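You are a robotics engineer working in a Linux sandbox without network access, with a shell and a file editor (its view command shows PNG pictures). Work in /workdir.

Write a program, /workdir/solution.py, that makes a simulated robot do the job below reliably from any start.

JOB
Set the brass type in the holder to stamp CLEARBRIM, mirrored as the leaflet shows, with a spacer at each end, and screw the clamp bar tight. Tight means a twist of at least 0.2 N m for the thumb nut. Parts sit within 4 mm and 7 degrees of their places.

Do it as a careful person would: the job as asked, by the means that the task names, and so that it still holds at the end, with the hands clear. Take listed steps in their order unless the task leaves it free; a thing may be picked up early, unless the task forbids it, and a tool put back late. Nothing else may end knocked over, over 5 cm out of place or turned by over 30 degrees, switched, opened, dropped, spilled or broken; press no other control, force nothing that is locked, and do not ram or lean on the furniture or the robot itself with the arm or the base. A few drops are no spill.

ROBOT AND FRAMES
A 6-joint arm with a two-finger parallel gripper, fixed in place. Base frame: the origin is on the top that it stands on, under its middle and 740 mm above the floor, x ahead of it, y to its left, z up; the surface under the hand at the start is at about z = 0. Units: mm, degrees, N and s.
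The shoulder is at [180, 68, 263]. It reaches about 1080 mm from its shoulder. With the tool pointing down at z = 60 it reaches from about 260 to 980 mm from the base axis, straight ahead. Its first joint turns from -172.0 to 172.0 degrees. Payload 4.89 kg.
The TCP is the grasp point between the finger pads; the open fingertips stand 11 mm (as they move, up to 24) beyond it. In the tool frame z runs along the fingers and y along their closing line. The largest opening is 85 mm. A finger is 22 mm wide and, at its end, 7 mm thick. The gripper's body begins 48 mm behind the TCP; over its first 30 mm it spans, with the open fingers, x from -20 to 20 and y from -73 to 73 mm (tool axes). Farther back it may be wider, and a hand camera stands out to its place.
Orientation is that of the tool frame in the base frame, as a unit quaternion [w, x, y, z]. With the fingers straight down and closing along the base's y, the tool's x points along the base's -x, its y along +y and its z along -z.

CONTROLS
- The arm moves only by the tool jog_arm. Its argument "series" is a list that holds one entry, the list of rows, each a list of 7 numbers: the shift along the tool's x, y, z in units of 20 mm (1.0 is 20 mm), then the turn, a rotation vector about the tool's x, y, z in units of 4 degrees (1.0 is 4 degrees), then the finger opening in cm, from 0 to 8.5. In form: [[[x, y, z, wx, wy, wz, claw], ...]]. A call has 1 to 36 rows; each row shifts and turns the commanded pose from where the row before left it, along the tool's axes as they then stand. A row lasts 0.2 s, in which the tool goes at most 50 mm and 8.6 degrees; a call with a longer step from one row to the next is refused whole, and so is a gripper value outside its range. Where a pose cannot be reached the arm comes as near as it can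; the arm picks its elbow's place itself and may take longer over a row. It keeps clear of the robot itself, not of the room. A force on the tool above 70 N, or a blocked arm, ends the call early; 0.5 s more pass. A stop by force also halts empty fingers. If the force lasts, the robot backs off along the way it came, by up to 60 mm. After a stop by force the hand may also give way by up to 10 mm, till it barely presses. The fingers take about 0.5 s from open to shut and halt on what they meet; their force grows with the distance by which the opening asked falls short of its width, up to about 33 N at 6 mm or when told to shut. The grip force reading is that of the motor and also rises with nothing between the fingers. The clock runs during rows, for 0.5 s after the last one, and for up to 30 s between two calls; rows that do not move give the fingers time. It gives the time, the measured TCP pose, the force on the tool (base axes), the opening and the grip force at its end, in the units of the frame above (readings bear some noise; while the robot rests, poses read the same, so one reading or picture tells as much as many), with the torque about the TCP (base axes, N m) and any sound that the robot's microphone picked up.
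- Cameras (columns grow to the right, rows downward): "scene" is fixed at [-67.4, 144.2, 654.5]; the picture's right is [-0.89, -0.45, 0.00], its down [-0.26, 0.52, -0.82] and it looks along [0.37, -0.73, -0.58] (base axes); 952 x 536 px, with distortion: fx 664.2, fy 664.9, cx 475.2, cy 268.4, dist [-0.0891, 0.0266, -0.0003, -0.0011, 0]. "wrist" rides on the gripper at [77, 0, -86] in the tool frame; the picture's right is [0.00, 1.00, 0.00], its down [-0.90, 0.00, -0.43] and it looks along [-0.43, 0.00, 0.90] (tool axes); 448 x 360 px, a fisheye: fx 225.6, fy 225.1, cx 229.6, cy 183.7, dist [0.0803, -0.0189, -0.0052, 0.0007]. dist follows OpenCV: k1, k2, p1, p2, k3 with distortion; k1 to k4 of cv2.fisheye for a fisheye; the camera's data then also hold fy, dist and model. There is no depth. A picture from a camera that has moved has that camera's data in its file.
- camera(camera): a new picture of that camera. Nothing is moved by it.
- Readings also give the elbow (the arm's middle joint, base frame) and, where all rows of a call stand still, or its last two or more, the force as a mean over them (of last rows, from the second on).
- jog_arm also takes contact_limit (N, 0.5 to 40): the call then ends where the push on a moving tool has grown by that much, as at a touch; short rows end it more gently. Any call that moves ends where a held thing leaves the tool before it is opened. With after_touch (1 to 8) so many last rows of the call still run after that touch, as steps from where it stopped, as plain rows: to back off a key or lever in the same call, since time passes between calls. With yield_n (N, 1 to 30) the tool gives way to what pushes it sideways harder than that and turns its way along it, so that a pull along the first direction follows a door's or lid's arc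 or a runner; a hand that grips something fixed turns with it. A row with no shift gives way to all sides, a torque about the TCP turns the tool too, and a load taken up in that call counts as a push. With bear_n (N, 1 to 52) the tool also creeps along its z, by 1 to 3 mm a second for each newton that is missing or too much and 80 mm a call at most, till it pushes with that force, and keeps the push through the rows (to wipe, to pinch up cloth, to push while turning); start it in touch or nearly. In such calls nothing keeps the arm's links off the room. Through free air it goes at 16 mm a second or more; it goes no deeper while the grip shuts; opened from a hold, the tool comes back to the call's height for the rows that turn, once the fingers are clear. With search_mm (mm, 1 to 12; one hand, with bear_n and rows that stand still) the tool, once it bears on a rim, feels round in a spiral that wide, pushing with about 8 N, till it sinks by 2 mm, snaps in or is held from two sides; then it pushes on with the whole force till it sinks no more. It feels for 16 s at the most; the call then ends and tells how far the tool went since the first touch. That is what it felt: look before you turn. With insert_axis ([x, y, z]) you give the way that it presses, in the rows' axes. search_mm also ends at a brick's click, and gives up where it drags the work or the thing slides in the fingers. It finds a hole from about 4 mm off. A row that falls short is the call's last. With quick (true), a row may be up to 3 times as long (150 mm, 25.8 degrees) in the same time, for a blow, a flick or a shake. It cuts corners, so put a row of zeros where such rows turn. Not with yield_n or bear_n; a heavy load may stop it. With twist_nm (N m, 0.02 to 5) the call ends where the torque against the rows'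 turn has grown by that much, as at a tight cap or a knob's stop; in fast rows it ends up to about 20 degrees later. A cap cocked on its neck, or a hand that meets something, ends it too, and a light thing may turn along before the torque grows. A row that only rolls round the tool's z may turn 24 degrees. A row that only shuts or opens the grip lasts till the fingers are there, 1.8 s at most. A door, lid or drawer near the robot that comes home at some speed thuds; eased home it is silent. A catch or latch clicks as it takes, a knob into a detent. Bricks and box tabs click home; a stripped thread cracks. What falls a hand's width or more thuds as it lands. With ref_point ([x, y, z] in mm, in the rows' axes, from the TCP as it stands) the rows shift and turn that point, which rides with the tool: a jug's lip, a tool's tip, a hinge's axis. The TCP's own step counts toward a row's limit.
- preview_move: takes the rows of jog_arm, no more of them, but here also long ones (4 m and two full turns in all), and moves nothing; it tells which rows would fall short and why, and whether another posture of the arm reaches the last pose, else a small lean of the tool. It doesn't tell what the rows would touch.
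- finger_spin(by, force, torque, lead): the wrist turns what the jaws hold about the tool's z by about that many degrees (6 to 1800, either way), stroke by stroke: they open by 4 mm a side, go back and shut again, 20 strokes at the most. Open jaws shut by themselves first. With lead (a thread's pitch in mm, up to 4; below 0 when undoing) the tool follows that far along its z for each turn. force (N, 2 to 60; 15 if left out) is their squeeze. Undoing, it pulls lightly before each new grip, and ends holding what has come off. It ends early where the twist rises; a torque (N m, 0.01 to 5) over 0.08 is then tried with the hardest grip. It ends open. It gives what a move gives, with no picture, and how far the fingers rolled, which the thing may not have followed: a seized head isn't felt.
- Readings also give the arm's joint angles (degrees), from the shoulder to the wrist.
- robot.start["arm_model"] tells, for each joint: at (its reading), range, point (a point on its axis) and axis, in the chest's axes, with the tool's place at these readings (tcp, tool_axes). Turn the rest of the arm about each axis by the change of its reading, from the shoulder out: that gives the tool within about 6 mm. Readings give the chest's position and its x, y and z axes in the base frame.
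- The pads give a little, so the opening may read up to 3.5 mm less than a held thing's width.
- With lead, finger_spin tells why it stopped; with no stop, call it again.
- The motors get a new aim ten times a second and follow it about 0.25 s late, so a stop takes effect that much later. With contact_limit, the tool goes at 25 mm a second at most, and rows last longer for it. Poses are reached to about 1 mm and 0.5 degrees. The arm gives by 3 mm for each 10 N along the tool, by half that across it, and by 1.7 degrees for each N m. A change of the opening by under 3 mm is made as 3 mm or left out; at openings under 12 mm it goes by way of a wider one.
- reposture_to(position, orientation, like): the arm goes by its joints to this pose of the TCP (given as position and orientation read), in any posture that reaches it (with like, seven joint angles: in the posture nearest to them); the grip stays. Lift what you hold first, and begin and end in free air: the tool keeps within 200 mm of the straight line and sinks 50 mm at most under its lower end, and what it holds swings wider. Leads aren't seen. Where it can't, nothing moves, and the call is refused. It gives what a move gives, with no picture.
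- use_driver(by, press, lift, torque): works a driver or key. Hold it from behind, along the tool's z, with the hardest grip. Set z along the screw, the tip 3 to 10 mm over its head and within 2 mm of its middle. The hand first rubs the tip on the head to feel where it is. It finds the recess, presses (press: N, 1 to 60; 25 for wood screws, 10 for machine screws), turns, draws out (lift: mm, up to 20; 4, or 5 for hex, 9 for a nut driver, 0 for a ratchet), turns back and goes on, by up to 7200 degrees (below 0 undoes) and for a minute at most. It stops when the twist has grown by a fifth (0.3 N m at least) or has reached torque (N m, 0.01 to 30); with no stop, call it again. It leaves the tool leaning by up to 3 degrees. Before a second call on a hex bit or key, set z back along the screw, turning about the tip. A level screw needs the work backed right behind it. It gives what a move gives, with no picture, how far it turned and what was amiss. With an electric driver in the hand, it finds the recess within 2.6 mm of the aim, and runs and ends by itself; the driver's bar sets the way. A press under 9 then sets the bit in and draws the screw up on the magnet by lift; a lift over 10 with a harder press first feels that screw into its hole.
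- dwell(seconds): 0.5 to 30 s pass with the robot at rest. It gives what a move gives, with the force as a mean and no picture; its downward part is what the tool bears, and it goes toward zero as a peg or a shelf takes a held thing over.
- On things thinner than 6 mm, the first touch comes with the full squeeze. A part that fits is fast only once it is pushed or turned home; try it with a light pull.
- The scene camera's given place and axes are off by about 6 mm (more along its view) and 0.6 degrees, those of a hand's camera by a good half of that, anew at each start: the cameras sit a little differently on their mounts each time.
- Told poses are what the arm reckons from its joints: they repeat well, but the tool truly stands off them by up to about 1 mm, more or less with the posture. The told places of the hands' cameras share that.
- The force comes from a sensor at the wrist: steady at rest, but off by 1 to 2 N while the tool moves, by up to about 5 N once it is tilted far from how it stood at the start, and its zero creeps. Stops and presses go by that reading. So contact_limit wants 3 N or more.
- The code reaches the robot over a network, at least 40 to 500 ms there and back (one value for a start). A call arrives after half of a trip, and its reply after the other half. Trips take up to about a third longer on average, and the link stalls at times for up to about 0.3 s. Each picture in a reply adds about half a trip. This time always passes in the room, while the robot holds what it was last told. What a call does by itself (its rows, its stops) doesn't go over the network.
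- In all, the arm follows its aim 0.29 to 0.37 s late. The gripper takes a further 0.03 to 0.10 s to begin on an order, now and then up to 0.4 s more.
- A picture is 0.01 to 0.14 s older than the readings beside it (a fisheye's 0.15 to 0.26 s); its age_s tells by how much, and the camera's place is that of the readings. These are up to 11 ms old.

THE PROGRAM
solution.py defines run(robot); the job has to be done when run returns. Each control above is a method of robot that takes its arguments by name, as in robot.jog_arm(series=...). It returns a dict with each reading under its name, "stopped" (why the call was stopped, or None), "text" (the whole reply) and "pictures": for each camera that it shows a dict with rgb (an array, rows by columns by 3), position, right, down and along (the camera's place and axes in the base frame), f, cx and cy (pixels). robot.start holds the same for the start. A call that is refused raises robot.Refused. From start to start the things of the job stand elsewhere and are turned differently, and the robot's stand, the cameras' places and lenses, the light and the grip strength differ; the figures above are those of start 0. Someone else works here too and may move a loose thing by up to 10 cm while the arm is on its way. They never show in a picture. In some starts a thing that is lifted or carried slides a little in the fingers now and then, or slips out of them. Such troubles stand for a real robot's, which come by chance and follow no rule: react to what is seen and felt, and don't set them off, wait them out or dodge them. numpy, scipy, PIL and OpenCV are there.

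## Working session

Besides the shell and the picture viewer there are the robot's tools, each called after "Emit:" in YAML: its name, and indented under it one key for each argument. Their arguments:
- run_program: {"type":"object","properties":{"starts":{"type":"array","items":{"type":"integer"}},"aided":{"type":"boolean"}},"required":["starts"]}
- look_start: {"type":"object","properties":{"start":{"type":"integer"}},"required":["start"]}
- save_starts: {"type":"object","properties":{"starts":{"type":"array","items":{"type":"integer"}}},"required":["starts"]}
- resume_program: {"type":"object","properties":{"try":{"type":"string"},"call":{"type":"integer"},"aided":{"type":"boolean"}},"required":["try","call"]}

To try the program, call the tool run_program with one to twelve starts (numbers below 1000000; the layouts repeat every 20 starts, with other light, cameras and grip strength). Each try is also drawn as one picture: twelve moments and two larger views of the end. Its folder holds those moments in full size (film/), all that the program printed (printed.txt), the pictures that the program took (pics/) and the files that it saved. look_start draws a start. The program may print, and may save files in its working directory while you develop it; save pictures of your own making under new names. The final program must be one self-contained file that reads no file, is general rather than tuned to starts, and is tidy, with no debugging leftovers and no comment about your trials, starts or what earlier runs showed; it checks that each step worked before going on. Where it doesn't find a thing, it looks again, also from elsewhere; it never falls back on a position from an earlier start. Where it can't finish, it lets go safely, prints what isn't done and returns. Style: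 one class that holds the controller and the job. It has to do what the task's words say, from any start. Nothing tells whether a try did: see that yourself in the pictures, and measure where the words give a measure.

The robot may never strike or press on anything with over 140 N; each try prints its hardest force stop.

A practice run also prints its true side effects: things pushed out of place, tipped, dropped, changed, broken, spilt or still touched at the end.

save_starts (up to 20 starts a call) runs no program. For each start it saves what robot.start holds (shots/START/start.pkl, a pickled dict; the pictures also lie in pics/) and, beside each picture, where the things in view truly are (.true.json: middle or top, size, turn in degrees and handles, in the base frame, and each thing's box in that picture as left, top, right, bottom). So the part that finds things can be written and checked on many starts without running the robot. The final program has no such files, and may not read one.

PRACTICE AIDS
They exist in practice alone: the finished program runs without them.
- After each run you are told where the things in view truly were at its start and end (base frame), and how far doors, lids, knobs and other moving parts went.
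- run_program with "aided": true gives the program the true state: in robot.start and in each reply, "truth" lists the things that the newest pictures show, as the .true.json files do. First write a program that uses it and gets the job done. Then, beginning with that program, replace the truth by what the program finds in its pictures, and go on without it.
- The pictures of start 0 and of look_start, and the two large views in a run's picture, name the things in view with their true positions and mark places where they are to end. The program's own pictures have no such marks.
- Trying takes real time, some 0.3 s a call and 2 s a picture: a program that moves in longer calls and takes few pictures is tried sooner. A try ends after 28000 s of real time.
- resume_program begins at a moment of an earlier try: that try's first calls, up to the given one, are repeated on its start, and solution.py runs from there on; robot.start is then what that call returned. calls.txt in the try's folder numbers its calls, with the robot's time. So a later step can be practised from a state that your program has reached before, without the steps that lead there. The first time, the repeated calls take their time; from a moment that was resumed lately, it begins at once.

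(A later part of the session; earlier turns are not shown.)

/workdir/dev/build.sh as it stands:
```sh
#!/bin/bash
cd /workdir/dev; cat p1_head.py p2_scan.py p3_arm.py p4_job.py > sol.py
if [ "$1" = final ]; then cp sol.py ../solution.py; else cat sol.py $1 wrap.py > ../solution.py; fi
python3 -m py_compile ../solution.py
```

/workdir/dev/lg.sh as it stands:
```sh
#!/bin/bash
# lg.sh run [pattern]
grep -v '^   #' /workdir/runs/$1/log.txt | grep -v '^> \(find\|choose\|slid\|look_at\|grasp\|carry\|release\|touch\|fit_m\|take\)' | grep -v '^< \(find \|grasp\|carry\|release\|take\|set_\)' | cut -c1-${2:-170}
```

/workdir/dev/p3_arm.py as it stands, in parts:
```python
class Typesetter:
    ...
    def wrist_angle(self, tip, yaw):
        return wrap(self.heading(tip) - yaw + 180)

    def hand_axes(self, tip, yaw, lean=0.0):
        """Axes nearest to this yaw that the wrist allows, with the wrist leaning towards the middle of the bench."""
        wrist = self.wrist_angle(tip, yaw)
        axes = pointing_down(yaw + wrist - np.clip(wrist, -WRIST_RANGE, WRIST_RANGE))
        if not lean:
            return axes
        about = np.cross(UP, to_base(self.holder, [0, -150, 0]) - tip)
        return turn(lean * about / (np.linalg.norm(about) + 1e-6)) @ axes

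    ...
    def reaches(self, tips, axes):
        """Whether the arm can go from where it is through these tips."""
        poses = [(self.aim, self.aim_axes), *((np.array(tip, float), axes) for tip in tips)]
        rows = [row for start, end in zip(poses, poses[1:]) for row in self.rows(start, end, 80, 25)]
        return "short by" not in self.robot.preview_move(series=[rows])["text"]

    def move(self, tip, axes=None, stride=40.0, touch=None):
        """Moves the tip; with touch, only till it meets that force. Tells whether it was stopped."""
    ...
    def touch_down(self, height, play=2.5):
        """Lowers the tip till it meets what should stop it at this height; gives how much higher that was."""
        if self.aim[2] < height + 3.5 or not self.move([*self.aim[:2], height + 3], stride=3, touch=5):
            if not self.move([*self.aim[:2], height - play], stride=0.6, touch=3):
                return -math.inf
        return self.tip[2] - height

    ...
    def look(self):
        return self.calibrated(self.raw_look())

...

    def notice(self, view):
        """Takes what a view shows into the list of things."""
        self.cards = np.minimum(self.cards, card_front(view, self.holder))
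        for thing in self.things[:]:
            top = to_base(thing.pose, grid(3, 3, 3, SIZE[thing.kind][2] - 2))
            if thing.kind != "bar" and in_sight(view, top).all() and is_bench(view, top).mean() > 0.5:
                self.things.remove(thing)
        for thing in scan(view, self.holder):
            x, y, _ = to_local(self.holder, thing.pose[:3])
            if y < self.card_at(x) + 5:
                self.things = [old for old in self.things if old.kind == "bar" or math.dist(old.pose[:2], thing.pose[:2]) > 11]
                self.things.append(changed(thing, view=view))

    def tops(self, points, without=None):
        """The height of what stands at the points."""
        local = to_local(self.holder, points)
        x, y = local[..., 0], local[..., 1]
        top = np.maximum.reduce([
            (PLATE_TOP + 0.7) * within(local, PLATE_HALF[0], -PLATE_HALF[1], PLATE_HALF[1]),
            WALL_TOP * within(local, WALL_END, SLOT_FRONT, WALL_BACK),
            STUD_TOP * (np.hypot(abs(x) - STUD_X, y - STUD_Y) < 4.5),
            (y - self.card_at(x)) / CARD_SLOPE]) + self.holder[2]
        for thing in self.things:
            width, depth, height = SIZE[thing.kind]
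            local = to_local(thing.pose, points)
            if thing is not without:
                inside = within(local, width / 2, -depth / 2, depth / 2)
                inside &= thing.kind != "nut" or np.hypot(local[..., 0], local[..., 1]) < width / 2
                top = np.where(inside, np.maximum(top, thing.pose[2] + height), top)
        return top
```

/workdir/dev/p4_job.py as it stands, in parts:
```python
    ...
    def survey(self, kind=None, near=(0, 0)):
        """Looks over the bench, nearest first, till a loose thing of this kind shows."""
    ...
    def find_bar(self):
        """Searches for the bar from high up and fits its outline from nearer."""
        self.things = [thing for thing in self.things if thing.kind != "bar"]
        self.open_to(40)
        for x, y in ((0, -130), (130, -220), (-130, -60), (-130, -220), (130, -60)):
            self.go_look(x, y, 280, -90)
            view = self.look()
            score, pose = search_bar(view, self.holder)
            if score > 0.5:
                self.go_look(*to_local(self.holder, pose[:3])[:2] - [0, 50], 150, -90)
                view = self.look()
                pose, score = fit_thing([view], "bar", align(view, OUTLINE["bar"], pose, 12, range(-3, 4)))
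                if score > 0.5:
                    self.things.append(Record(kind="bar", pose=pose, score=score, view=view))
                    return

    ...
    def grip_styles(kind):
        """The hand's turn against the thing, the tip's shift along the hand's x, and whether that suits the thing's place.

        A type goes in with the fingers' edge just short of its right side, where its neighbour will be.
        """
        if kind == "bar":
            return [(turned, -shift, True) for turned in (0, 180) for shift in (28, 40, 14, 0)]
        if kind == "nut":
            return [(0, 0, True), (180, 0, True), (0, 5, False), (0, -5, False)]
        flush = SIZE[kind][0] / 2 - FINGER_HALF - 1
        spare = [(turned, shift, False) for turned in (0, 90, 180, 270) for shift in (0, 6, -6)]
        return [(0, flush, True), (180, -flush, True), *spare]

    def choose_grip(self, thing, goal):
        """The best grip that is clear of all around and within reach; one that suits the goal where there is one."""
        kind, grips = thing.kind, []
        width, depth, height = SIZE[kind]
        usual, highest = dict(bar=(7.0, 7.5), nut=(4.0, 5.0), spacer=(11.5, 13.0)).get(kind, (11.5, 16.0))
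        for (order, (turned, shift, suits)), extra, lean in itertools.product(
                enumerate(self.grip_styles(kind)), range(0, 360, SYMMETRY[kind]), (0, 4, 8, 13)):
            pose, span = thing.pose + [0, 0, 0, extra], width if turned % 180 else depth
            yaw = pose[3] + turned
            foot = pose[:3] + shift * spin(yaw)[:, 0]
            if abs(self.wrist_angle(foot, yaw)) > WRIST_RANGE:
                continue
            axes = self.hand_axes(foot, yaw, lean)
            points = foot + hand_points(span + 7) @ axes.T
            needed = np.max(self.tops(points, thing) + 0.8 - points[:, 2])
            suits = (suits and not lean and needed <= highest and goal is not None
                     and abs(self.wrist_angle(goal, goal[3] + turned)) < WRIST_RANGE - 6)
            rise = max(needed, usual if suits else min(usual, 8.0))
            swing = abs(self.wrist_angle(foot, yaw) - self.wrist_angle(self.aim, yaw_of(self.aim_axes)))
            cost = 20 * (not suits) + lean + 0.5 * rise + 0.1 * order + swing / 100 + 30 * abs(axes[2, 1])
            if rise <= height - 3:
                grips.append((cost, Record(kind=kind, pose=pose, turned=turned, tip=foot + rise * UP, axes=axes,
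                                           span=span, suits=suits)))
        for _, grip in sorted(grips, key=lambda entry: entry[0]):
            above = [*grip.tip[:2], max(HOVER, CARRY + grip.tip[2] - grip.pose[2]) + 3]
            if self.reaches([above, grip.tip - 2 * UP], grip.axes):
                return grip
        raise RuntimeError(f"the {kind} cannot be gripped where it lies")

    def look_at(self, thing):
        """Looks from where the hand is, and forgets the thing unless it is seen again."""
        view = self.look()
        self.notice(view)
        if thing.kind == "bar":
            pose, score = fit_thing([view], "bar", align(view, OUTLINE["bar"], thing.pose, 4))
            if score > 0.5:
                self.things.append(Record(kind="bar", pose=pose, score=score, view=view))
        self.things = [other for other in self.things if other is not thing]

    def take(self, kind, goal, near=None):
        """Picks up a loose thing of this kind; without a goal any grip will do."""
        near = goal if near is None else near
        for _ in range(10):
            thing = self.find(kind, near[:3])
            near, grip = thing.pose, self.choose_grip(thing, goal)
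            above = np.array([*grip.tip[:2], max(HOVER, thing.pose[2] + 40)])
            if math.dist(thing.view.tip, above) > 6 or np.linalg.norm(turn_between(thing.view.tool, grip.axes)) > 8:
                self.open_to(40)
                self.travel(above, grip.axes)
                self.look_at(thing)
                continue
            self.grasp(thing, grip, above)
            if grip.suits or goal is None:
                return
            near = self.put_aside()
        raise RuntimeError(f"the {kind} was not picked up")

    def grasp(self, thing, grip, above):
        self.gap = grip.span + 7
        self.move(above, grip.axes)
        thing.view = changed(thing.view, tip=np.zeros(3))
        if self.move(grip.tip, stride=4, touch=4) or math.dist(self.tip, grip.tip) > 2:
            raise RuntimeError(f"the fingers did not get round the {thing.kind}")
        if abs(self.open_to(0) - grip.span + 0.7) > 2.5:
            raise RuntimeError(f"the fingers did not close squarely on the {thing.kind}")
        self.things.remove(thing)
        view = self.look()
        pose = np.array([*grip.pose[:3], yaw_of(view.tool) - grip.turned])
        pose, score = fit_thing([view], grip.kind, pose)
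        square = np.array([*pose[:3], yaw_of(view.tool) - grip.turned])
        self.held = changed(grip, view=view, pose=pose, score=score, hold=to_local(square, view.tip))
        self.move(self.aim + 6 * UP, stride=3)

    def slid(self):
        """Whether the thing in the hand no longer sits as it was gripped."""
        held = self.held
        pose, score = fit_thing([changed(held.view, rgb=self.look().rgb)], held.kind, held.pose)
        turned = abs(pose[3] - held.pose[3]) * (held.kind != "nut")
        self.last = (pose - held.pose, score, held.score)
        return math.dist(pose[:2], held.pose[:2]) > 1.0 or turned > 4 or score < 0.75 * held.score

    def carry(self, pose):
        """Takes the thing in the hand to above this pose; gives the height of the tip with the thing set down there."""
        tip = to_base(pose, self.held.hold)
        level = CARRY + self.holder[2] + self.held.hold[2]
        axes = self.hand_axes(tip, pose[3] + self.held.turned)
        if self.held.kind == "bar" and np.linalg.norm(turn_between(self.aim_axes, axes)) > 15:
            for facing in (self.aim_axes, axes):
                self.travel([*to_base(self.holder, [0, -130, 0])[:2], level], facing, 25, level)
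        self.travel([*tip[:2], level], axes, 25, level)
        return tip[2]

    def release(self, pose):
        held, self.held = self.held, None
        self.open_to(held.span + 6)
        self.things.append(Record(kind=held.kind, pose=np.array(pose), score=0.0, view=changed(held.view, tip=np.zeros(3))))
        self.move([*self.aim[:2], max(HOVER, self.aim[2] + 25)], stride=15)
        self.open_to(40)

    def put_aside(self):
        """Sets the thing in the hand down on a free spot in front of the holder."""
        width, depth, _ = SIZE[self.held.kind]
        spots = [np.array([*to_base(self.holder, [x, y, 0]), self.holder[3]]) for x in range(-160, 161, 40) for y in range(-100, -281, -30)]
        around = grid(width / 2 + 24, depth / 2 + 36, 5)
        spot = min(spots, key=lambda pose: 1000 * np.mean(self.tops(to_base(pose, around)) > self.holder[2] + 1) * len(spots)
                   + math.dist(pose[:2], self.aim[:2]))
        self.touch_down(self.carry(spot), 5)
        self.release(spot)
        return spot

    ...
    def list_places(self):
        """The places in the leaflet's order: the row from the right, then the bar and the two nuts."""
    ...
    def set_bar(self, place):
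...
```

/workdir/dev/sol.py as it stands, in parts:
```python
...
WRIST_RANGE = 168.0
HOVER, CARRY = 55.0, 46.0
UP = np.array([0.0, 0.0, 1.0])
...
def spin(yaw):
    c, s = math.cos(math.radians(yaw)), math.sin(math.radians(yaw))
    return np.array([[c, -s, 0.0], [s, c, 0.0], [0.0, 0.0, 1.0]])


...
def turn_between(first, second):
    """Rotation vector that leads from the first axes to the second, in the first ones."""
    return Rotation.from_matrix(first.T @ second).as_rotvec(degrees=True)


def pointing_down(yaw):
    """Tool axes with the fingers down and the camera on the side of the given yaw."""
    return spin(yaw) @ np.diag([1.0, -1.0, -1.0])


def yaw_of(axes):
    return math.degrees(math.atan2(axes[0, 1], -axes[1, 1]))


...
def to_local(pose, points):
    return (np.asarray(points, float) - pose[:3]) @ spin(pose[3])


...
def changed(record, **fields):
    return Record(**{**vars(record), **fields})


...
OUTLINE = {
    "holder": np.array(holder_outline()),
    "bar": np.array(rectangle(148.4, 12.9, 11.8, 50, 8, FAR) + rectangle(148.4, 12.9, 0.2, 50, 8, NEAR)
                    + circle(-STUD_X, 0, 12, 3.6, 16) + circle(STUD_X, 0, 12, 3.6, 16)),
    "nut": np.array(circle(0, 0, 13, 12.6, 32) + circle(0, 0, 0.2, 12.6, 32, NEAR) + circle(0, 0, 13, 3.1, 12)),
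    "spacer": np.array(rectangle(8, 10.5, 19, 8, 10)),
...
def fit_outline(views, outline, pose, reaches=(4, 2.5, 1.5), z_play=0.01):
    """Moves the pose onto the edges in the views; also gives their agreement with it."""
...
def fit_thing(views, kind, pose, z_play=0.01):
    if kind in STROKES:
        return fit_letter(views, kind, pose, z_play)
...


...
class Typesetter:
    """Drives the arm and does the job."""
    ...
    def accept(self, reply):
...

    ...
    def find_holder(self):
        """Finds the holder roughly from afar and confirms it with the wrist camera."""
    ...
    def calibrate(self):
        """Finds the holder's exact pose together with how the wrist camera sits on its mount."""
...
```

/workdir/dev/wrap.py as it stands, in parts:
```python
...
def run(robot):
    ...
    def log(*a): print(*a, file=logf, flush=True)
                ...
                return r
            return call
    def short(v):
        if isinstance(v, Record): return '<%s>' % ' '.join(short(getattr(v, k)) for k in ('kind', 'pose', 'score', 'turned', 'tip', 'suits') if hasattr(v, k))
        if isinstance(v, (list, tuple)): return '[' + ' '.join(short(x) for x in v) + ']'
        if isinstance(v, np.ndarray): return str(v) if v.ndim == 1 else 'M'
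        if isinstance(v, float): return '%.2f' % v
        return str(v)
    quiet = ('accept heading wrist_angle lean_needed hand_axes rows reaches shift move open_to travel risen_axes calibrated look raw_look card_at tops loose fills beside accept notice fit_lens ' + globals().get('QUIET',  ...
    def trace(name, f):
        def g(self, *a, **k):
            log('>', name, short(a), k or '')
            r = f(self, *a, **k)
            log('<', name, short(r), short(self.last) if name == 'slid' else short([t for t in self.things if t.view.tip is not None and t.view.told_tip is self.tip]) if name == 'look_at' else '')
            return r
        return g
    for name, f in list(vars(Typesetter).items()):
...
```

Emit:
run_program:
  starts: [8]

```text
start 8: the program ran to its end; ended at 9 s after 25 calls; force stops 0; side effects: none; picture: runs/014_start8/film.png
truly, at the start (base frame, mm): end spacer middle [822.0, -134.0, 10.0], turned 178.0 degrees; letter c type middle [435.0, -162.0, 12.0], turned 69.0 degrees; letter l type middle [787.0, -211.0, 12.0], turned 127.0 degrees; letter e type middle [782.0, -128.0, 12.0], turned -48.0 degrees; letter a type middle [784.0, -284.0, 12.0], turned 30.0 degrees; letter r type middle [613.0, -120.0, 12.0], turned -177.0 degrees; letter b type middle [640.0, -166.0, 12.0], turned 3.0 degrees; letter r type middle [553.0, -292.0, 12.0], turned -119.0 degrees; letter i type middle [865.0, -195.0, 12.0], turned 0.0 degrees; letter m type middle [572.0, -151.0, 12.0], turned 158.0 degrees; end spacer middle [300.0, -57.0, 10.0], turned 4.0 degrees; clamp bar middle [557.0, -21.0, 6.0], turned 8.0 degrees; thumb nut middle [271.0, -324.0, 7.0], turned 39.0 degrees; thumb nut middle [939.0, -161.0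, 7.0], turned -130.0 degrees
truly, at the end (base frame, mm): end spacer middle [822.0, -134.0, 10.0], turned 178.0 degrees; letter c type middle [435.0, -162.0, 12.0], turned 69.0 degrees; letter l type middle [787.0, -211.0, 12.0], turned 127.0 degrees; letter e type middle [782.0, -128.0, 12.0], turned -48.0 degrees; letter a type middle [784.0, -284.0, 12.0], turned 30.0 degrees; letter r type middle [613.0, -120.0, 12.0], turned -177.0 degrees; letter b type middle [640.0, -166.0, 12.0], turned 3.0 degrees; letter r type middle [553.0, -292.0, 12.0], turned -119.0 degrees; letter i type middle [865.0, -195.0, 12.0], turned 0.0 degrees; letter m type middle [572.0, -151.0, 12.0], turned 158.0 degrees; end spacer middle [300.0, -57.0, 10.0], turned 4.0 degrees; clamp bar middle [557.0, -21.0, 6.0], turned 8.0 degrees; thumb nut middle [271.0, -324.0, 7.0], turned 39.0 degrees; thumb nut middle [939.0, -161.0, 7.0], turned -130.0 degrees
```

```bash
cd /workdir; cut -c1-260 runs/014_start8/map.txt; grep -v "preview would" runs/013_start8/log.txt | sed -n '112,150p' | cut -c1-200
```

```text
[350. -57.  50.] 0 {'stopped': None, 'every row is in reach': '', 'pictures': {}}
[350. -57.  50.] 90 every row is in reach
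[350. -57.  50.] 180 every row is in reach
[350. -57.  50.] 270 every row is in reach
[304. -57.  50.] 0 {'stopped': None, 'would fall short': "row 8, 9 (row 8: the arm would meet the robot's body; short by 9.0 mm and 5.0 degrees; no clear posture reaches the last pose from here; it does with the tool turned by [15.0, 0.0, 0.0] degrees about th
[304. -57.  50.] 90 would fall short: row 8, 9 (row 8: the arm would meet the robot's body; short by 10.0 mm and 3.0 degrees; no clear posture reaches the last pose from here; it does with the tool turned by [0.0, 15.0, 0.0] degrees about the base axes)
[304. -57.  50.] 180 would fall short: row 8, 9 (row 8: the arm would meet the robot's body; short by 11.0 mm and 0.0 degrees; no clear posture reaches the last pose from here; it does with the tool turned by [-15.0, 0.0, 0.0] degrees about the base axes)
[304. -57.  50.] 270 would fall short: row 8, 9 (row 8: the arm would meet the robot's body; short by 10.0 mm and 3.0 degrees; no clear posture reaches the last pose from here; it does with the tool turned by [0.0, -15.0, 0.0] degrees about the base axes)
[304. -57.   9.] 0 {'stopped': None, 'would fall short': "row 9, 10 (row 9: the arm would meet the robot's body; short by 32.0 mm and 16.0 degrees; another posture of the arm reaches the last pose)", 'pictures': {}}
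[304. -57.   9.] 90 would fall short: row 9, 10 (row 9: the arm would meet the robot's body; short by 33.0 mm and 8.0 degrees; another posture of the arm reaches the last pose)
[304. -57.   9.] 180 would fall short: row 9, 10 (row 9: the arm would meet the robot's body; short by 33.0 mm and 0.0 degrees; another posture of the arm reaches the last pose)
[304. -57.   9.] 270 would fall short: row 9, 10 (row 9: the arm would meet the robot's body; short by 33.0 mm and 8.0 degrees; another posture of the arm reaches the last pose)
[296. -57.   9.] 0 {'stopped': None, 'would fall short': "row 8, 9, 10 (row 8: the arm would meet the robot's body; short by 8.0 mm and 4.0 degrees; another posture of the arm reaches the last pose)", 'pictures': {}}
[296. -57.   9.] 90 would fall short: row 8, 9, 10 (row 8: the arm would meet the robot's body; short by 8.0 mm and 2.0 degrees; another posture of the arm reaches the last pose)
[296. -57.   9.] 180 would fall short: row 8, 9, 10 (row 8: the arm would meet the robot's body; short by 8.0 mm and 0.0 degrees; another posture of the arm reaches the last pose)
[296. -57.   9.] 270 would fall short: row 8, 9, 10 (row 8: the arm would meet the robot's body; short by 8.0 mm and 2.0 degrees; another posture of the arm reaches the last pose)
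[280. -57.   9.] 0 {'stopped': None, 'would fall short': "row 8, 9, 10 (row 8: the arm would meet the robot's body; short by 28.0 mm and 14.0 degrees; another posture of the arm reaches the last pose)", 'pictures': {}}
[280. -57.   9.] 90 would fall short: row 8, 9, 10 (row 8: the arm would meet the robot's body; short by 28.0 mm and 6.0 degrees; another posture of the arm reaches the last pose)
[280. -57.   9.] 180 would fall short: row 8, 9, 10 (row 8: the arm would meet the robot's body; short by 28.0 mm and 0.0 degrees; another posture of the arm reaches the last pose)
[280. -57.   9.] 270 would fall short: row 8, 9, 10 (row 8: the arm would meet the robot's body; short by 28.0 mm and 6.0 degrees; another posture of the arm reaches the last pose)
[280. -57.  30.] 0 {'stopped': None, 'would fall short': "row 7, 8, 9 (row 7: the arm would meet the robot's body; short by 11.0 mm and 5.0 degrees; another posture of the arm reaches the last pose)", 'pictures': {}}
[280. -57.  30.] 90 would fall short: row 7, 8, 9 (row 7: the arm would meet the robot's body; short by 11.0 mm and 3.0 degrees; another posture of the arm reaches the last pose)
[280. -57.  30.] 180 would fall short: row 7, 8, 9 (row 7: the arm would meet the robot's body; short by 11.0 mm and 0.0 degrees; another posture of the arm reaches the last pose)
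[280. -57.  30.] 270 would fall short: row 7, 8, 9 (row 7: the arm would meet the robot's body; short by 11.0 mm and 3.0 degrees; another posture of the arm reaches the last pose)
> set_piece [<spacer [ 513.52 -240.75   18.1   180.  ]>] 
> take [spacer [ 513.52 -240.75   18.1   180.  ]] 
> find [spacer [ 513.52 -240.75   18.1 ]] 
< find <spacer [ 299.69  -57.12    0.3  -175.92] 1.00> 
> choose_grip [<spacer [ 299.69  -57.12    0.3  -175.92] 1.00> [ 513.52 -240.75   18.1   180.  ]] 
   #120 preview every row is in reach
< choose_grip <spacer [ 299.69  -57.12    0.3  -175.92] 180 [303.68 -56.83   8.3 ] False> 
   #121 jog_arm t=133 [556.0, -47.7, 174.1] F [-0.1, 0.3, 0.9] gap 40.0  
   #122 jog_arm t=136 [307.5, -56.8, 79.0] F [0.1, 0.6, 0.6] gap 40.0  
> look_at [<spacer [ 299.69  -57.12    0.3  -175.92] 1.00>] 
   #123 view 17
< look_at None [<spacer [300.1  -57.2    0.3    4.45] 1.00>]
> find [spacer [299.69 -57.12   0.3 ]] 
< find <spacer [300.1  -57.2    0.3    4.45] 1.00> 
> choose_grip [<spacer [300.1  -57.2    0.3    4.45] 1.00> [ 513.52 -240.75   18.1   180.  ]] 
   #174 preview every row is in reach
< choose_grip <spacer [300.1  -57.2    0.3    4.45] 0 [296.11 -57.51   8.3 ] False> 
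   #175 jog_arm t=155 [307.7, -56.7, 79.0] F [-0.1, 0.5, 0.3] gap 40.0  
   #176 jog_arm t=156 [299.6, -57.2, 79.2] F [0.4, 0.1, 0.5] gap 40.0  
> look_at [<spacer [300.1  -57.2    0.3    4.45] 1.00>] 
   #177 view 18
< look_at None [<spacer [299.86 -57.27   0.3    4.36] 1.00>]
> find [spacer [300.1 -57.2   0.3]] 
< find <spacer [299.86 -57.27   0.3    4.36] 1.00> 
> choose_grip [<spacer [299.86 -57.27   0.3    4.36] 1.00> [ 513.52 -240.75   18.1   180.  ]] 
   #229 preview every row is in reach
< choose_grip <spacer [299.86 -57.27   0.3  184.36] 180 [303.85 -56.97   8.3 ] False> 
   #230 jog_arm t=176 [299.8, -57.3, 79.3] F [0.2, 0.2, 0.3] gap 40.0  
   #231 jog_arm t=177 [307.1, -56.6, 79.2] F [0.0, 0.1, 0.5] gap 40.0  
> look_at [<spacer [299.86 -57.27   0.3    4.36] 1.00>] 
   #232 view 19
< look_at None [<spacer [300.   -57.5    0.3    5.07] 1.00>]
> find [spacer [299.86 -57.27   0.3 ]] 
< find <spacer [300.   -57.5    0.3    5.07] 1.00> 
> choose_grip [<spacer [300.   -57.5    0.3    5.07] 1.00> [ 513.52 -240.75   18.1   180.  ]] 
   #283 preview every row is in reach
< choose_grip <spacer [300.   -57.5    0.3    5.07] 0 [296.01 -57.85   8.3 ] False> 
   #284 jog_arm t=196 [307.0, -56.6, 79.2] F [-0.3, 0.2, 0.7] gap 40.0  
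   #285 jog_arm t=197 [299.4, -57.5, 79.1] F [-0.2, 0.9, 0.6] gap 40.0  
```

```bash
cd /workdir/dev; python3 - <<'E'
s=open('p3_arm.py').read()
s=s.replace('''    def hand_axes(self, tip, yaw, lean=0.0):
        """Axes nearest to this yaw that the wrist allows, with the wrist leaning towards the middle of the bench."""
        wrist = self.wrist_angle(tip, yaw)
        axes = pointing_down(yaw + wrist - np.clip(wrist, -WRIST_RANGE, WRIST_RANGE))
''','''    def overturn(self, tip, yaw):
        """What has to be added to this yaw to bring it within the wrist's range."""
        wrist = self.wrist_angle(tip, yaw)
        return wrist - np.clip(wrist, -WRIST_RANGE, WRIST_RANGE)

    def hand_axes(self, tip, yaw, lean=0.0):
        """Axes nearest to this yaw that the wrist allows, with the wrist leaning towards the middle of the bench."""
        axes = pointing_down(yaw + self.overturn(tip, yaw))
''')
s=s.replace('return "short by" not in self.robot.preview_move(series=[rows])["text"]','return "would fall short" not in self.robot.preview_move(series=[rows])')
s=s.replace('''    def notice(self, view):''','''    def forget(self, thing):
        self.things = [other for other in self.things if other is not thing]

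    def notice(self, view):''').replace("for thing in self.things[:]:","for thing in self.things:").replace("self.things.remove(thing)","self.forget(thing)")
open('p3_arm.py','w').write(s)
s=open('p4_job.py').read()
s=s.replace("self.things.remove(thing)","self.forget(thing)").replace("        self.things = [other for other in self.things if other is not thing]\n","        self.forget(thing)\n")
s=s.replace("if abs(self.wrist_angle(foot, yaw)) > WRIST_RANGE:","if self.overturn(foot, yaw):")
s=s.replace("span=span, suits=suits)))","span=span, suits=suits, lean=lean)))")
s=s.replace('''        for _, grip in sorted(grips, key=lambda entry: entry[0]):
            above = [*grip.tip[:2], max(HOVER, CARRY + grip.tip[2] - grip.pose[2]) + 3]
            if self.reaches([above, grip.tip - 2 * UP], grip.axes):
                return grip
''','''        tried = []
        for _, grip in sorted(grips, key=lambda entry: entry[0]):
            tried.append((grip.suits, grip.lean))
            above = [*grip.tip[:2], max(HOVER, CARRY + grip.tip[2] - grip.pose[2]) + 3]
            if tried.count(tried[-1]) <= 2 and self.reaches([above, grip.tip - 2 * UP], grip.axes):
                return grip
''').replace("(0, 4, 8, 13)):","(0, 4, 8, 13, 18)):")
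s=s.replace("math.dist(thing.view.tip, above) > 6 or np.linalg.norm(turn_between(thing.view.tool, grip.axes)) > 8:","thing.view is None or math.dist(thing.view.tip, above) > 16 or thing.view.told_tip is not self.tip:")
s=s.replace("        thing.view = changed(thing.view, tip=np.zeros(3))\n","")
s=s.replace("view=changed(held.view, tip=np.zeros(3))","view=None")
i=s.index("        view = self.look()\n        pose = np.array([*grip.pose[:3]"); j=s.index("        self.move(self.aim + 6 * UP")
s=s[:i]+'''        view = self.look()
        pose, score = fit_thing([view], grip.kind, [*grip.pose[:3], yaw_of(view.tool) - grip.turned])
        ahead = np.cross(UP, view.tool[:, 1]) / np.linalg.norm(np.cross(UP, view.tool[:, 1]))
        squared = np.column_stack([ahead, -view.tool[:, 1], np.cross(view.tool[:, 1], ahead)]) @ spin(-grip.turned)
        self.held = changed(grip, view=view, pose=pose, score=score,
                            hold=(view.tip - pose[:3]) @ squared, hand=squared.T @ view.tool)
'''+s[j:]
s=s.replace("axes = self.hand_axes(tip, pose[3] + self.held.turned)","axes = spin(pose[3]) @ self.held.hand")
s=s.replace("        self.touch_down(self.carry(spot), 5)\n","        spot[3] += self.overturn(spot, spot[3] + self.held.turned)\n        self.touch_down(self.carry(spot), 5)\n")
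open('p4_job.py','w').write(s)
s=open('wrap.py').read()
s=s.replace("card_at tops","overturn forget go_look card_at tops").replace("t.view.tip is not None","t.view is not None")
s=s.replace("'turned', 'tip', 'suits')","'turned', 'tip', 'suits', 'lean')").replace("log('<', name, short(r), ","log('<', name, short(r), short(self.held.hold) if name == 'grasp' else '', ")
open('wrap.py','w').write(s)
E
sed -i 's/\\(find \\|grasp\\|carry/\\(find \\|carry/' lg.sh; ./build.sh
```

```text
(no output)
```

Emit:
run_program:
  starts: [8]

```text
start 8: the program ran to its end; ended at 616 s after 366 calls; force stops 0; side effects: ft bar is still touched; picture: runs/015_start8/film.png
truly, at the start (base frame, mm): end spacer middle [822.0, -134.0, 10.0], turned 178.0 degrees; letter c type middle [435.0, -162.0, 12.0], turned 69.0 degrees; letter l type middle [787.0, -211.0, 12.0], turned 127.0 degrees; letter e type middle [782.0, -128.0, 12.0], turned -48.0 degrees; letter a type middle [784.0, -284.0, 12.0], turned 30.0 degrees; letter r type middle [613.0, -120.0, 12.0], turned -177.0 degrees; letter b type middle [640.0, -166.0, 12.0], turned 3.0 degrees; letter r type middle [553.0, -292.0, 12.0], turned -119.0 degrees; letter i type middle [865.0, -195.0, 12.0], turned 0.0 degrees; letter m type middle [572.0, -151.0, 12.0], turned 158.0 degrees; end spacer middle [300.0, -57.0, 10.0], turned 4.0 degrees; clamp bar middle [557.0, -21.0, 6.0], turned 8.0 degrees; thumb nut middle [271.0, -324.0, 7.0], turned 39.0 degrees; thumb nut middle [939.0, -161.0, 7.0], turned -130.0 degrees
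truly, at the end (base frame, mm): end spacer middle [684.0, -240.0, 28.0], turned -180.0 degrees; letter c type middle [530.0, -240.0, 30.0], turned -180.0 degrees; letter l type middle [547.0, -240.0, 30.0], turned -180.0 degrees; letter e type middle [562.0, -240.0, 30.0], turned -180.0 degrees; letter a type middle [580.0, -240.0, 30.0], turned -180.0 degrees; letter r type middle [633.0, -240.0, 30.0], turned -180.0 degrees; letter b type middle [616.0, -240.0, 30.0], turned -180.0 degrees; letter r type middle [598.0, -240.0, 30.0], turned -180.0 degrees; letter i type middle [647.0, -240.0, 30.0], turned -180.0 degrees; letter m type middle [665.0, -240.0, 30.0], turned -180.0 degrees; end spacer middle [513.0, -240.0, 28.0], turned -180.0 degrees; clamp bar middle [517.0, -217.0, 52.0], turned 1.0 degrees; thumb nut middle [939.0, -161.0, 7.0], turned -130.0 degrees; letter p type middle [687.0, -135.0, 12.0], turned 176.0 degrees; letter t type middle [375.0, -195.0, 12.0], turned -180.0 degrees; proof card middle [370.0, -459.0, 72.0], turned -180.0 degrees
ile "solution.py", line 1064, in g
    r = f(self, *a, **k)
  File "solution.py", line 1008, in set_bar
    raise RuntimeError("the bar slid in the fingers")
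RuntimeError: the bar slid in the fingers
```

```bash
cd /workdir; dev/lg.sh 015_start8 150 | head -130
```

```text
> work [] 
< find_holder None  
> calibrate [] 
< fit_mount 0.98  
< touch_down 0.30  
< fit_mount 0.98  
< calibrate None  
> list_places [] 
< list_places None  
> survey [] 
< survey None  
< find_bar None  
> set_piece [<spacer [ 513.66 -240.83   18.1   180.  ]>] 
< choose_grip <spacer [300.06 -57.25   0.3    4.64] 0 [296.07 -57.58   8.3 ] False 8>  
< look_at None  [<spacer [300.47 -57.37   0.3    5.5 ] 1.00>]
< choose_grip <spacer [300.47 -57.37   0.3    5.5 ] 0 [296.49 -57.76   8.3 ] False 8>  
< grasp None [-3.88  2.52  7.29] 
> put_aside [] 
< touch_down 0.15  
< put_aside [ 440.37 -101.23    0.3   180.  ]  
< choose_grip <spacer [ 440.37 -101.23    0.3   180.  ] 0 [ 444.37 -101.23   11.8 ] True 0>  
< look_at None  [<T [ 375.73 -195.79    0.3  -179.71] 0.97> <C [ 435.81 -162.82    0.3    70.44] 0.96> <spacer [ 440.84 -104.11    0.3  -179.87] 1.00>
< choose_grip <spacer [ 440.84 -104.11    0.3  -179.87] 0 [ 444.84 -104.1    11.8 ] True 0>  
< grasp None [-4.39  1.27 11.86] 
< slid False  [[-0.   -0.09  0.    0.02] 0.95 1.00]
< touch_down 0.44  
< look_at None  [<C [ 435.19 -161.98    0.3    67.29] 0.96> <spacer [ 513.83 -240.76   18.1  -179.65] 0.92>]
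> set_piece [<C [ 530.66 -240.83   18.1   180.  ]>] 
< choose_grip <C [ 435.19 -161.98    0.3    67.29] 180 [ 434.04 -164.75   11.8 ] True 0>  
< look_at None  [<C [ 435.27 -161.86    0.3    68.61] 0.97> <T [ 375.2  -194.83    0.3   179.82] 0.97> <spacer [ 513.92 -240.49   18.1    -0.2 ] 1.00>
< choose_grip <C [ 435.27 -161.86    0.3    68.61] 180 [ 434.17 -164.65   11.8 ] True 0>  
< grasp None [-2.53  0.04 12.15] 
< slid False  [[ 0.04  0.05 -0.    1.4 ] 0.95 0.68]
< touch_down -0.05  
< look_at None  [<R [ 552.54 -293.07    0.3   241.37] 0.97> <M [ 572.06 -150.53    0.3   157.78] 0.96> <B [ 640.6  -166.26    0.3     3.22] 0.95> <R [
> set_piece [<L [ 547.16 -240.83   18.1   180.  ]>] 
< choose_grip <L [ 787.53 -210.61    0.3   126.17] 0 [ 790.18 -214.25   15.8 ] True 0>  
< look_at None  [<L [ 787.01 -210.86    0.3   125.74] 0.97> <E [ 782.66 -127.59    0.3   311.22] 0.95> <B [ 640.42 -166.25    0.3   363.55] 0.94> <spa
< choose_grip <L [ 787.01 -210.86    0.3   125.74] 0 [ 789.64 -214.51   15.8 ] True 0>  
< grasp None [-4.3  -0.02 15.86] 
< slid False  [[-0.07 -0.46 -0.   -0.54] 0.85 0.96]
< touch_down 0.24  
< look_at None  [<L [ 547.56 -240.15   18.1  -179.88] 0.98> <C [ 530.96 -240.19   18.1   178.57] 0.97> <R [ 553.18 -292.58    0.3  -118.74] 0.97> <spa
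> set_piece [<E [ 562.66 -240.84   18.1   180.  ]>] 
< choose_grip <E [ 782.66 -127.59    0.3   311.22] 180 [ 780.03 -124.58   11.8 ] True 0>  
< look_at None  [<P [ 687.02 -135.53    0.3   175.87] 0.97> <E [ 782.35 -128.34    0.3   312.23] 0.96> <B [ 640.35 -166.76    0.3   363.17] 0.95> <R [
< choose_grip <E [ 782.35 -128.34    0.3   312.23] 180 [ 779.67 -125.37   11.8 ] True 0>  
< grasp None [-3.73 -0.03 11.44] 
< slid False  [[ 0.17 -0.13 -0.    0.02] 0.95 0.85]
< touch_down 0.26  
< look_at None  [<M [ 571.85 -150.25    0.3   157.98] 0.97> <E [ 561.76 -240.52   18.1   180.55] 0.97> <B [ 640.39 -166.04    0.3     3.38] 0.95> <R [
> set_piece [<A [ 580.66 -240.84   18.1   180.  ]>] 
< choose_grip <A [ 784.43 -284.69    0.3   391.44] 0 [ 782.73 -285.74   15.8 ] True 0>  
< look_at None  [<I [ 865.22 -195.18    0.3   180.28] 0.97> <A [ 783.54 -284.31    0.3    30.28] 0.96> <spacer [ 822.14 -133.58    0.3   177.98] 1.00>
< choose_grip <A [ 783.54 -284.31    0.3    30.28] 0 [ 781.81 -285.32   15.8 ] True 0>  
< grasp None [-1.36 -0.25 15.86] 
< slid False  [[-0.13 -0.02 -0.    0.54] 0.94 0.96]
< touch_down 0.24  
< look_at None  [<L [ 547.59 -240.48   18.1   179.3 ] 0.98> <A [ 581.18 -240.55   18.1   179.51] 0.97> <R [ 553.44 -292.78    0.3   241.63] 0.97> <M [
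> set_piece [<R [ 599.16 -240.84   18.1   180.  ]>] 
< choose_grip <R [ 553.44 -292.78    0.3   241.63] 0 [ 555.1 -289.7   15.8] True 0>  
< look_at None  [<R [ 553.14 -292.38    0.3  -118.36] 0.97>]
< choose_grip <R [ 553.14 -292.38    0.3  -118.36] 0 [ 554.8 -289.3   15.8] True 0>  
< grasp None [-2.91  0.1  16.05] 
< slid False  [[ 0.13 -0.26 -0.    0.9 ] 0.94 0.79]
< touch_down 0.25  
< look_at None  [<R [ 599.41 -240.3    18.1   180.01] 0.98> <A [ 580.87 -240.43   18.1   179.71] 0.97> <M [ 572.71 -150.24    0.3   518.  ] 0.96> <C [
> set_piece [<B [ 616.16 -240.84   18.1   180.  ]>] 
< choose_grip <B [ 640.39 -166.04    0.3     3.38] 180 [ 636.9  -166.25   11.8 ] True 0>  
< look_at None  [<R [ 599.15 -240.58   18.1  -179.94] 0.97> <L [ 547.17 -240.57   18.1  -180.67] 0.96> <B [ 641.3  -166.13    0.3     3.22] 0.96> <E [
< choose_grip <B [ 641.3  -166.13    0.3     3.22] 180 [ 637.81 -166.33   11.8 ] True 0>  
< grasp None [-3.09  0.13 12.49] 
< slid False  [[-0.11  0.04 -0.   -0.1 ] 0.94 0.94]
< touch_down 0.01  
< look_at None  [<B [ 615.54 -240.57   18.1   181.17] 0.96> <P [ 687.03 -134.87    0.3   175.99] 0.95>]
> set_piece [<R [ 633.16 -240.84   18.1   180.  ]>] 
< choose_grip <R [ 613.06 -119.3     0.3  -176.42] 180 [ 616.55 -119.08   11.8 ] True 0>  
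< look_at None  [<R [ 612.25 -119.58    0.3   183.04] 0.97> <P [ 687.24 -135.02    0.3   176.05] 0.96>]
< choose_grip <R [ 612.25 -119.58    0.3   183.04] 180 [ 615.74 -119.39   11.8 ] True 0>  
< grasp None [-3.72  0.05 11.32] 
< slid False  [[ 0.02 -0.02  0.    0.08] 0.97 0.97]
< touch_down 0.28  
< look_at None  [<R [ 632.31 -240.83   18.1   180.91] 0.97> <P [ 687.1  -135.      0.3   176.19] 0.95>]
> set_piece [<I [ 647.66 -240.84   18.1   180.  ]>] 
< choose_grip <I [ 865.22 -195.18    0.3   360.28] 0 [ 859.22 -195.21   11.8 ] True 0>  
< look_at None  [<I [ 864.77 -195.33    0.3     1.09] 0.95> <nut [ 938.98 -160.67    0.3     3.42] 0.84>]
< choose_grip <I [ 864.77 -195.33    0.3     1.09] 0 [ 858.77 -195.44   11.8 ] True 0>  
< grasp None [-5.73  0.32 10.79] 
< slid False  [[-0.14  0.19 -0.    1.54] 0.95 0.91]
< touch_down 0.41  
< look_at None  [<A [ 580.49 -240.14   18.1   179.93] 0.97> <M [ 572.51 -150.1     0.3   517.76] 0.96> <E [ 562.64 -240.23   18.1   180.24] 0.95> <I [
> set_piece [<M [ 665.16 -240.84   18.1   180.  ]>] 
< choose_grip <M [ 572.51 -150.1     0.3   517.76] 0 [ 572.97 -150.29   11.8 ] True 0>  
< look_at None  [<M [ 572.84 -151.11    0.3   158.32] 0.97> <spacer [ 513.74 -240.67   18.1   180.1 ] 1.00>]
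< choose_grip <M [ 572.84 -151.11    0.3   158.32] 0 [ 573.31 -151.29   11.8 ] True 0>  
< grasp None [-0.16 -0.18 11.58] 
< slid False  [[ 0.07  0.06 -0.    0.18] 0.91 0.83]
< touch_down 0.12  
< look_at None  [<M [ 665.63 -240.32   18.1  -179.59] 0.97> <R [ 633.06 -240.49   18.1  -180.16] 0.97> <A [ 580.09 -240.39   18.1  -180.12] 0.96> <I [
> set_piece [<spacer [ 684.66 -240.84   18.1   180.  ]>] 
< choose_grip <spacer [ 822.14 -133.58    0.3   177.98] 0 [ 826.14 -133.72   11.8 ] True 0>  
< look_at None  [<spacer [ 822.06 -133.78    0.3   179.24] 1.00>]
< choose_grip <spacer [ 822.06 -133.78    0.3   179.24] 0 [ 826.06 -133.83   11.8 ] True 0>  
< grasp None [-3.92  0.22 11.4 ] 
< slid False  [[-0.06  0.02  0.    0.18] 0.93 0.96]
< touch_down 0.00  
< look_at None  [<I [ 648.2  -240.27   18.1  -179.92] 0.98> <A [ 580.25 -240.33   18.1  -179.94] 0.97> <R [ 633.14 -240.42   18.1  -180.02] 0.97> <B [
> set_bar [<bar [ 600.36 -216.24   14.3   180.  ]>] 
< choose_grip <bar [557.12 -21.3    0.3  187.66] 0 [584.87 -17.57   7.3 ] True 0>  
< look_at None  [<bar [558.12 -21.37   0.3    7.54] 0.89>]
< choose_grip <bar [558.12 -21.37   0.3  187.54] 0 [585.88 -17.7    7.3 ] True 0>  
< grasp None [53.57  0.28  6.35] 
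< slid True  [[ 6.8   0.86 -0.   -0.11] 0.62 0.64]
Traceback (most recent call last):
  File "solution.py", line 1076, in run
    getattr(job, globals().get('ENTRY', 'work'))()
    ~~~~~~~~~~~~~~~~~~~~~~~~~~~~~~~~~~~~~~~~~~~~^^
  File "solution.py", line 1064, in g
    r = f(self, *a, **k)
  File "solution.py", line 1029, in work
    self.set_bar(self.places[-3])
    ~~~~~~~~~~~~^^^^^^^^^^^^^^^^^
  File "solution.py", line 1064, in g
    r = f(self, *a, **k)
  File "solution.py", line 1008, in set_bar
    raise RuntimeError("the bar slid in the fingers")
RuntimeError: the bar slid in the fingers

holder [ 600.36 -231.24    0.3   180.  ] mount [-1.25 -2.67 -3.73 -0.22 -0.02  0.1 ] bias [ 1.67 -0.45  0.08] at [ 76.71  -0.06 -84.8 ] cpu 70.1501186
```

```bash
cd /workdir/dev; python3 - <<'E'
s=open('p4_job.py').read()
s=s.replace("return [(turned, -shift, True) for turned","return [(turned, shift, True) for turned")
s=s.replace('''        self.held = changed(grip, view=view, pose=pose, score=score,
                            hold=(view.tip - pose[:3]) @ squared, hand=squared.T @ view.tool)
''','''        hold = view.tip - pose[:3]
        hold -= (hold @ view.tool[:, 1]) * view.tool[:, 1]
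        self.held = changed(grip, view=view, pose=pose, score=score, hold=hold @ squared, hand=squared.T @ view.tool)
''')
open('p4_job.py','w').write(s)
E
cat > x1.py <<'E'

ENTRY='probe'
def probe(self):
    self.find_holder(); self.calibrate(); self.list_places(); self.survey(); self.find_bar()
    self.set_bar(self.places[-3])
    for place in self.places[-2:]:
        self.take("nut", place.pose)
        floor = self.carry(place.pose)
        self.slid()
        v=self.look(); pose,sc=fit_outline([v],OUTLINE['holder'],self.holder,(2.5,1.5))
        print('local holder',pose-self.holder,sc,'tip off',to_local(place.pose,v.tip),'hold',self.held.hold)
        print('touch',self.touch_down(floor + 11, 4), self.tip[2]-self.held.hold[2], to_local(place.pose,self.tip))
        self.look()
        self.held=None
        for i in range(5):
            r=self.accept(self.robot.finger_spin(by=360 if i==0 else 1800,force=15,torque=0.35,lead=1.0))
            print({k:r[k] for k in r if k in('stopped','finger_gap','torque','ft_force') or 'roll' in k or 'stroke' in k or 'twist' in k}, to_local(place.pose,self.tip))
            self.look()
            if r['stopped']: print(r['text'][:400]); break
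        self.aim,self.aim_axes=self.tip,self.axes; self.gap=36
        self.move([*self.aim[:2],70]); self.look()
        self.things.append(Record(kind='nut',pose=place.pose,view=None))
Typesetter.probe=probe
E
./build.sh x1.py
```

```text
(no output)
```

Emit:
run_program:
  starts: [8]

```text
start 8: the program ran to its end; ended at 650 s after 143 calls; force stops 0; side effects: none; picture: runs/016_start8/film.png
truly, at the start (base frame, mm): end spacer middle [822.0, -134.0, 10.0], turned 178.0 degrees; letter c type middle [435.0, -162.0, 12.0], turned 69.0 degrees; letter l type middle [787.0, -211.0, 12.0], turned 127.0 degrees; letter e type middle [782.0, -128.0, 12.0], turned -48.0 degrees; letter a type middle [784.0, -284.0, 12.0], turned 30.0 degrees; letter r type middle [613.0, -120.0, 12.0], turned -177.0 degrees; letter b type middle [640.0, -166.0, 12.0], turned 3.0 degrees; letter r type middle [553.0, -292.0, 12.0], turned -119.0 degrees; letter i type middle [865.0, -195.0, 12.0], turned 0.0 degrees; letter m type middle [572.0, -151.0, 12.0], turned 158.0 degrees; end spacer middle [300.0, -57.0, 10.0], turned 4.0 degrees; clamp bar middle [557.0, -21.0, 6.0], turned 8.0 degrees; thumb nut middle [271.0, -324.0, 7.0], turned 39.0 degrees; thumb nut middle [939.0, -161.0, 7.0], turned -130.0 degrees
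truly, at the end (base frame, mm): end spacer middle [822.0, -134.0, 10.0], turned 178.0 degrees; letter c type middle [435.0, -162.0, 12.0], turned 69.0 degrees; letter l type middle [787.0, -211.0, 12.0], turned 127.0 degrees; letter e type middle [782.0, -128.0, 12.0], turned -48.0 degrees; letter a type middle [784.0, -284.0, 12.0], turned 30.0 degrees; letter r type middle [613.0, -120.0, 12.0], turned -177.0 degrees; letter b type middle [640.0, -166.0, 12.0], turned 3.0 degrees; letter r type middle [553.0, -292.0, 12.0], turned -119.0 degrees; letter i type middle [865.0, -195.0, 12.0], turned 0.0 degrees; letter m type middle [572.0, -151.0, 12.0], turned 158.0 degrees; end spacer middle [300.0, -57.0, 10.0], turned 4.0 degrees; clamp bar middle [600.0, -216.0, 20.0], turned 180.0 degrees; thumb nut middle [471.0, -216.0, 32.0], turned 41.0 degrees; thumb nut middle [729.0, -216.0, 32.0], turned -93.0 degrees; letter p type middle [687.0, -135.0, 12.0], turned 176.0 degrees; leaflet middle [793.0, -427.0, 133.0], turned -180.0 degrees
local holder [ 0.02  0.01 -0.   -0.05] 1.0 tip off [-0.25 -0.75 24.06] hold [-0.7   0.    4.14]
touch -inf 33.06242693802314 [-0.59 -0.3  11.  ]
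{'stopped': None, 'ft_force': [0.0, 0.5, 0.2], 'torque': [-0.07, 0.01, 0.02], 'finger_gap': 38.4, 'fingers rolled': 360.0, 'strokes': 3} [ 0.11  0.01 10.  ]
{'stopped': None, 'ft_force': [0.0, 0.2, 0.3], 'torque': [-0.04, 0.0, 0.01], 'finger_gap': 38.4, 'fingers rolled': 920.0, 'strokes': 6} [ 0.15 -0.    6.9 ]
{'stopped': None, 'ft_force': [-0.6, 0.8, 0.2], 'torque': [-0.11, -0.09, 0.01], 'finger_gap': 36.3, 'fingers rolled': 900.0, 'strokes': 6} [-0.59  0.15  4.61]
{'stopped': None, 'ft_force': [0.1, 0.7, 0.2], 'torque': [-0.1, 0.0, 0.01], 'finger_gap': 36.3, 'fingers rolled': 598.0, 'strokes': 8} [-0.08 -0.41  3.  ]
{'stopped': None, 'ft_force': [0.0, 0.2, -0.1], 'torque': [-0.05, 0.0, 0.01], 'finger_gap': 38.9, 'fingers rolled': 368.0, 'strokes': 9} [-0.16 -0.29  2.11]
local holder [-0.51  0.22 -0.    0.02] 0.803030303030303 tip off [-1.64 -0.61 22.97] hold [-1.49 -0.    3.09]
touch -4.7865996710385375 32.413400328961465 [-1.58 -0.19  9.3 ]
{'stopped': None, 'ft_force': [-0.1, 0.2, -0.2], 'torque': [-0.04, -0.01, 0.0], 'finger_gap': 37.3, 'fingers rolled': 360.0, 'strokes': 3} [-0.03  0.27  8.4 ]
{'stopped': None, 'ft_force': [0.0, -0.6, 0.6], 'torque': [0.07, -0.02, 0.0], 'finger_gap': 37.3, 'fingers rolled': 900.0, 'strokes': 6} [-0.02 -0.08  5.6 ]
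{'stopped': None, 'ft_force': [0.0, 0.7, -0.2], 'torque': [-0.11, 0.0, 0.0], 'finger_gap': 37.3, 'fingers rolled': 900.0, 'strokes': 6} [-0.17 -0.03  3.7 ]
{'stopped': 'the twist at the wrist rose to the torque asked for', 'ft_force': [-0.3, 0.4, -0.4], 'torque': [-0.07, -0.05, -0.01], 'finger_gap': 36.3, 'fingers rolled': 9.0, 'strokes': 2} [-0.56  0.29  3.7 ]
time: 647.4
position: [729.5, -216.6, 53.9]
orientation: [0.002, 0.215, 0.977, 0.003]
ft_force: [-0.3, 0.4, -0.4]
mean force: [-0.37, 0.44, -0.2]
torque: [-0.07, -0.05, -0.01]
finger_gap: 36.3
gripper_force: 0.0
joint angles: [-29.1, 45.3, 0.0, 87.4, 132.8, 89.6, -4.3]
elbow: [327.0, -141.1, 562.1]
chest position: [-0.1, 0.1, 263.1]
chest axes: [[1.0, 0.0, 0.0], [0.0, 1.0, 0.0], [0.0, 0.0, 1.0]]
f
```

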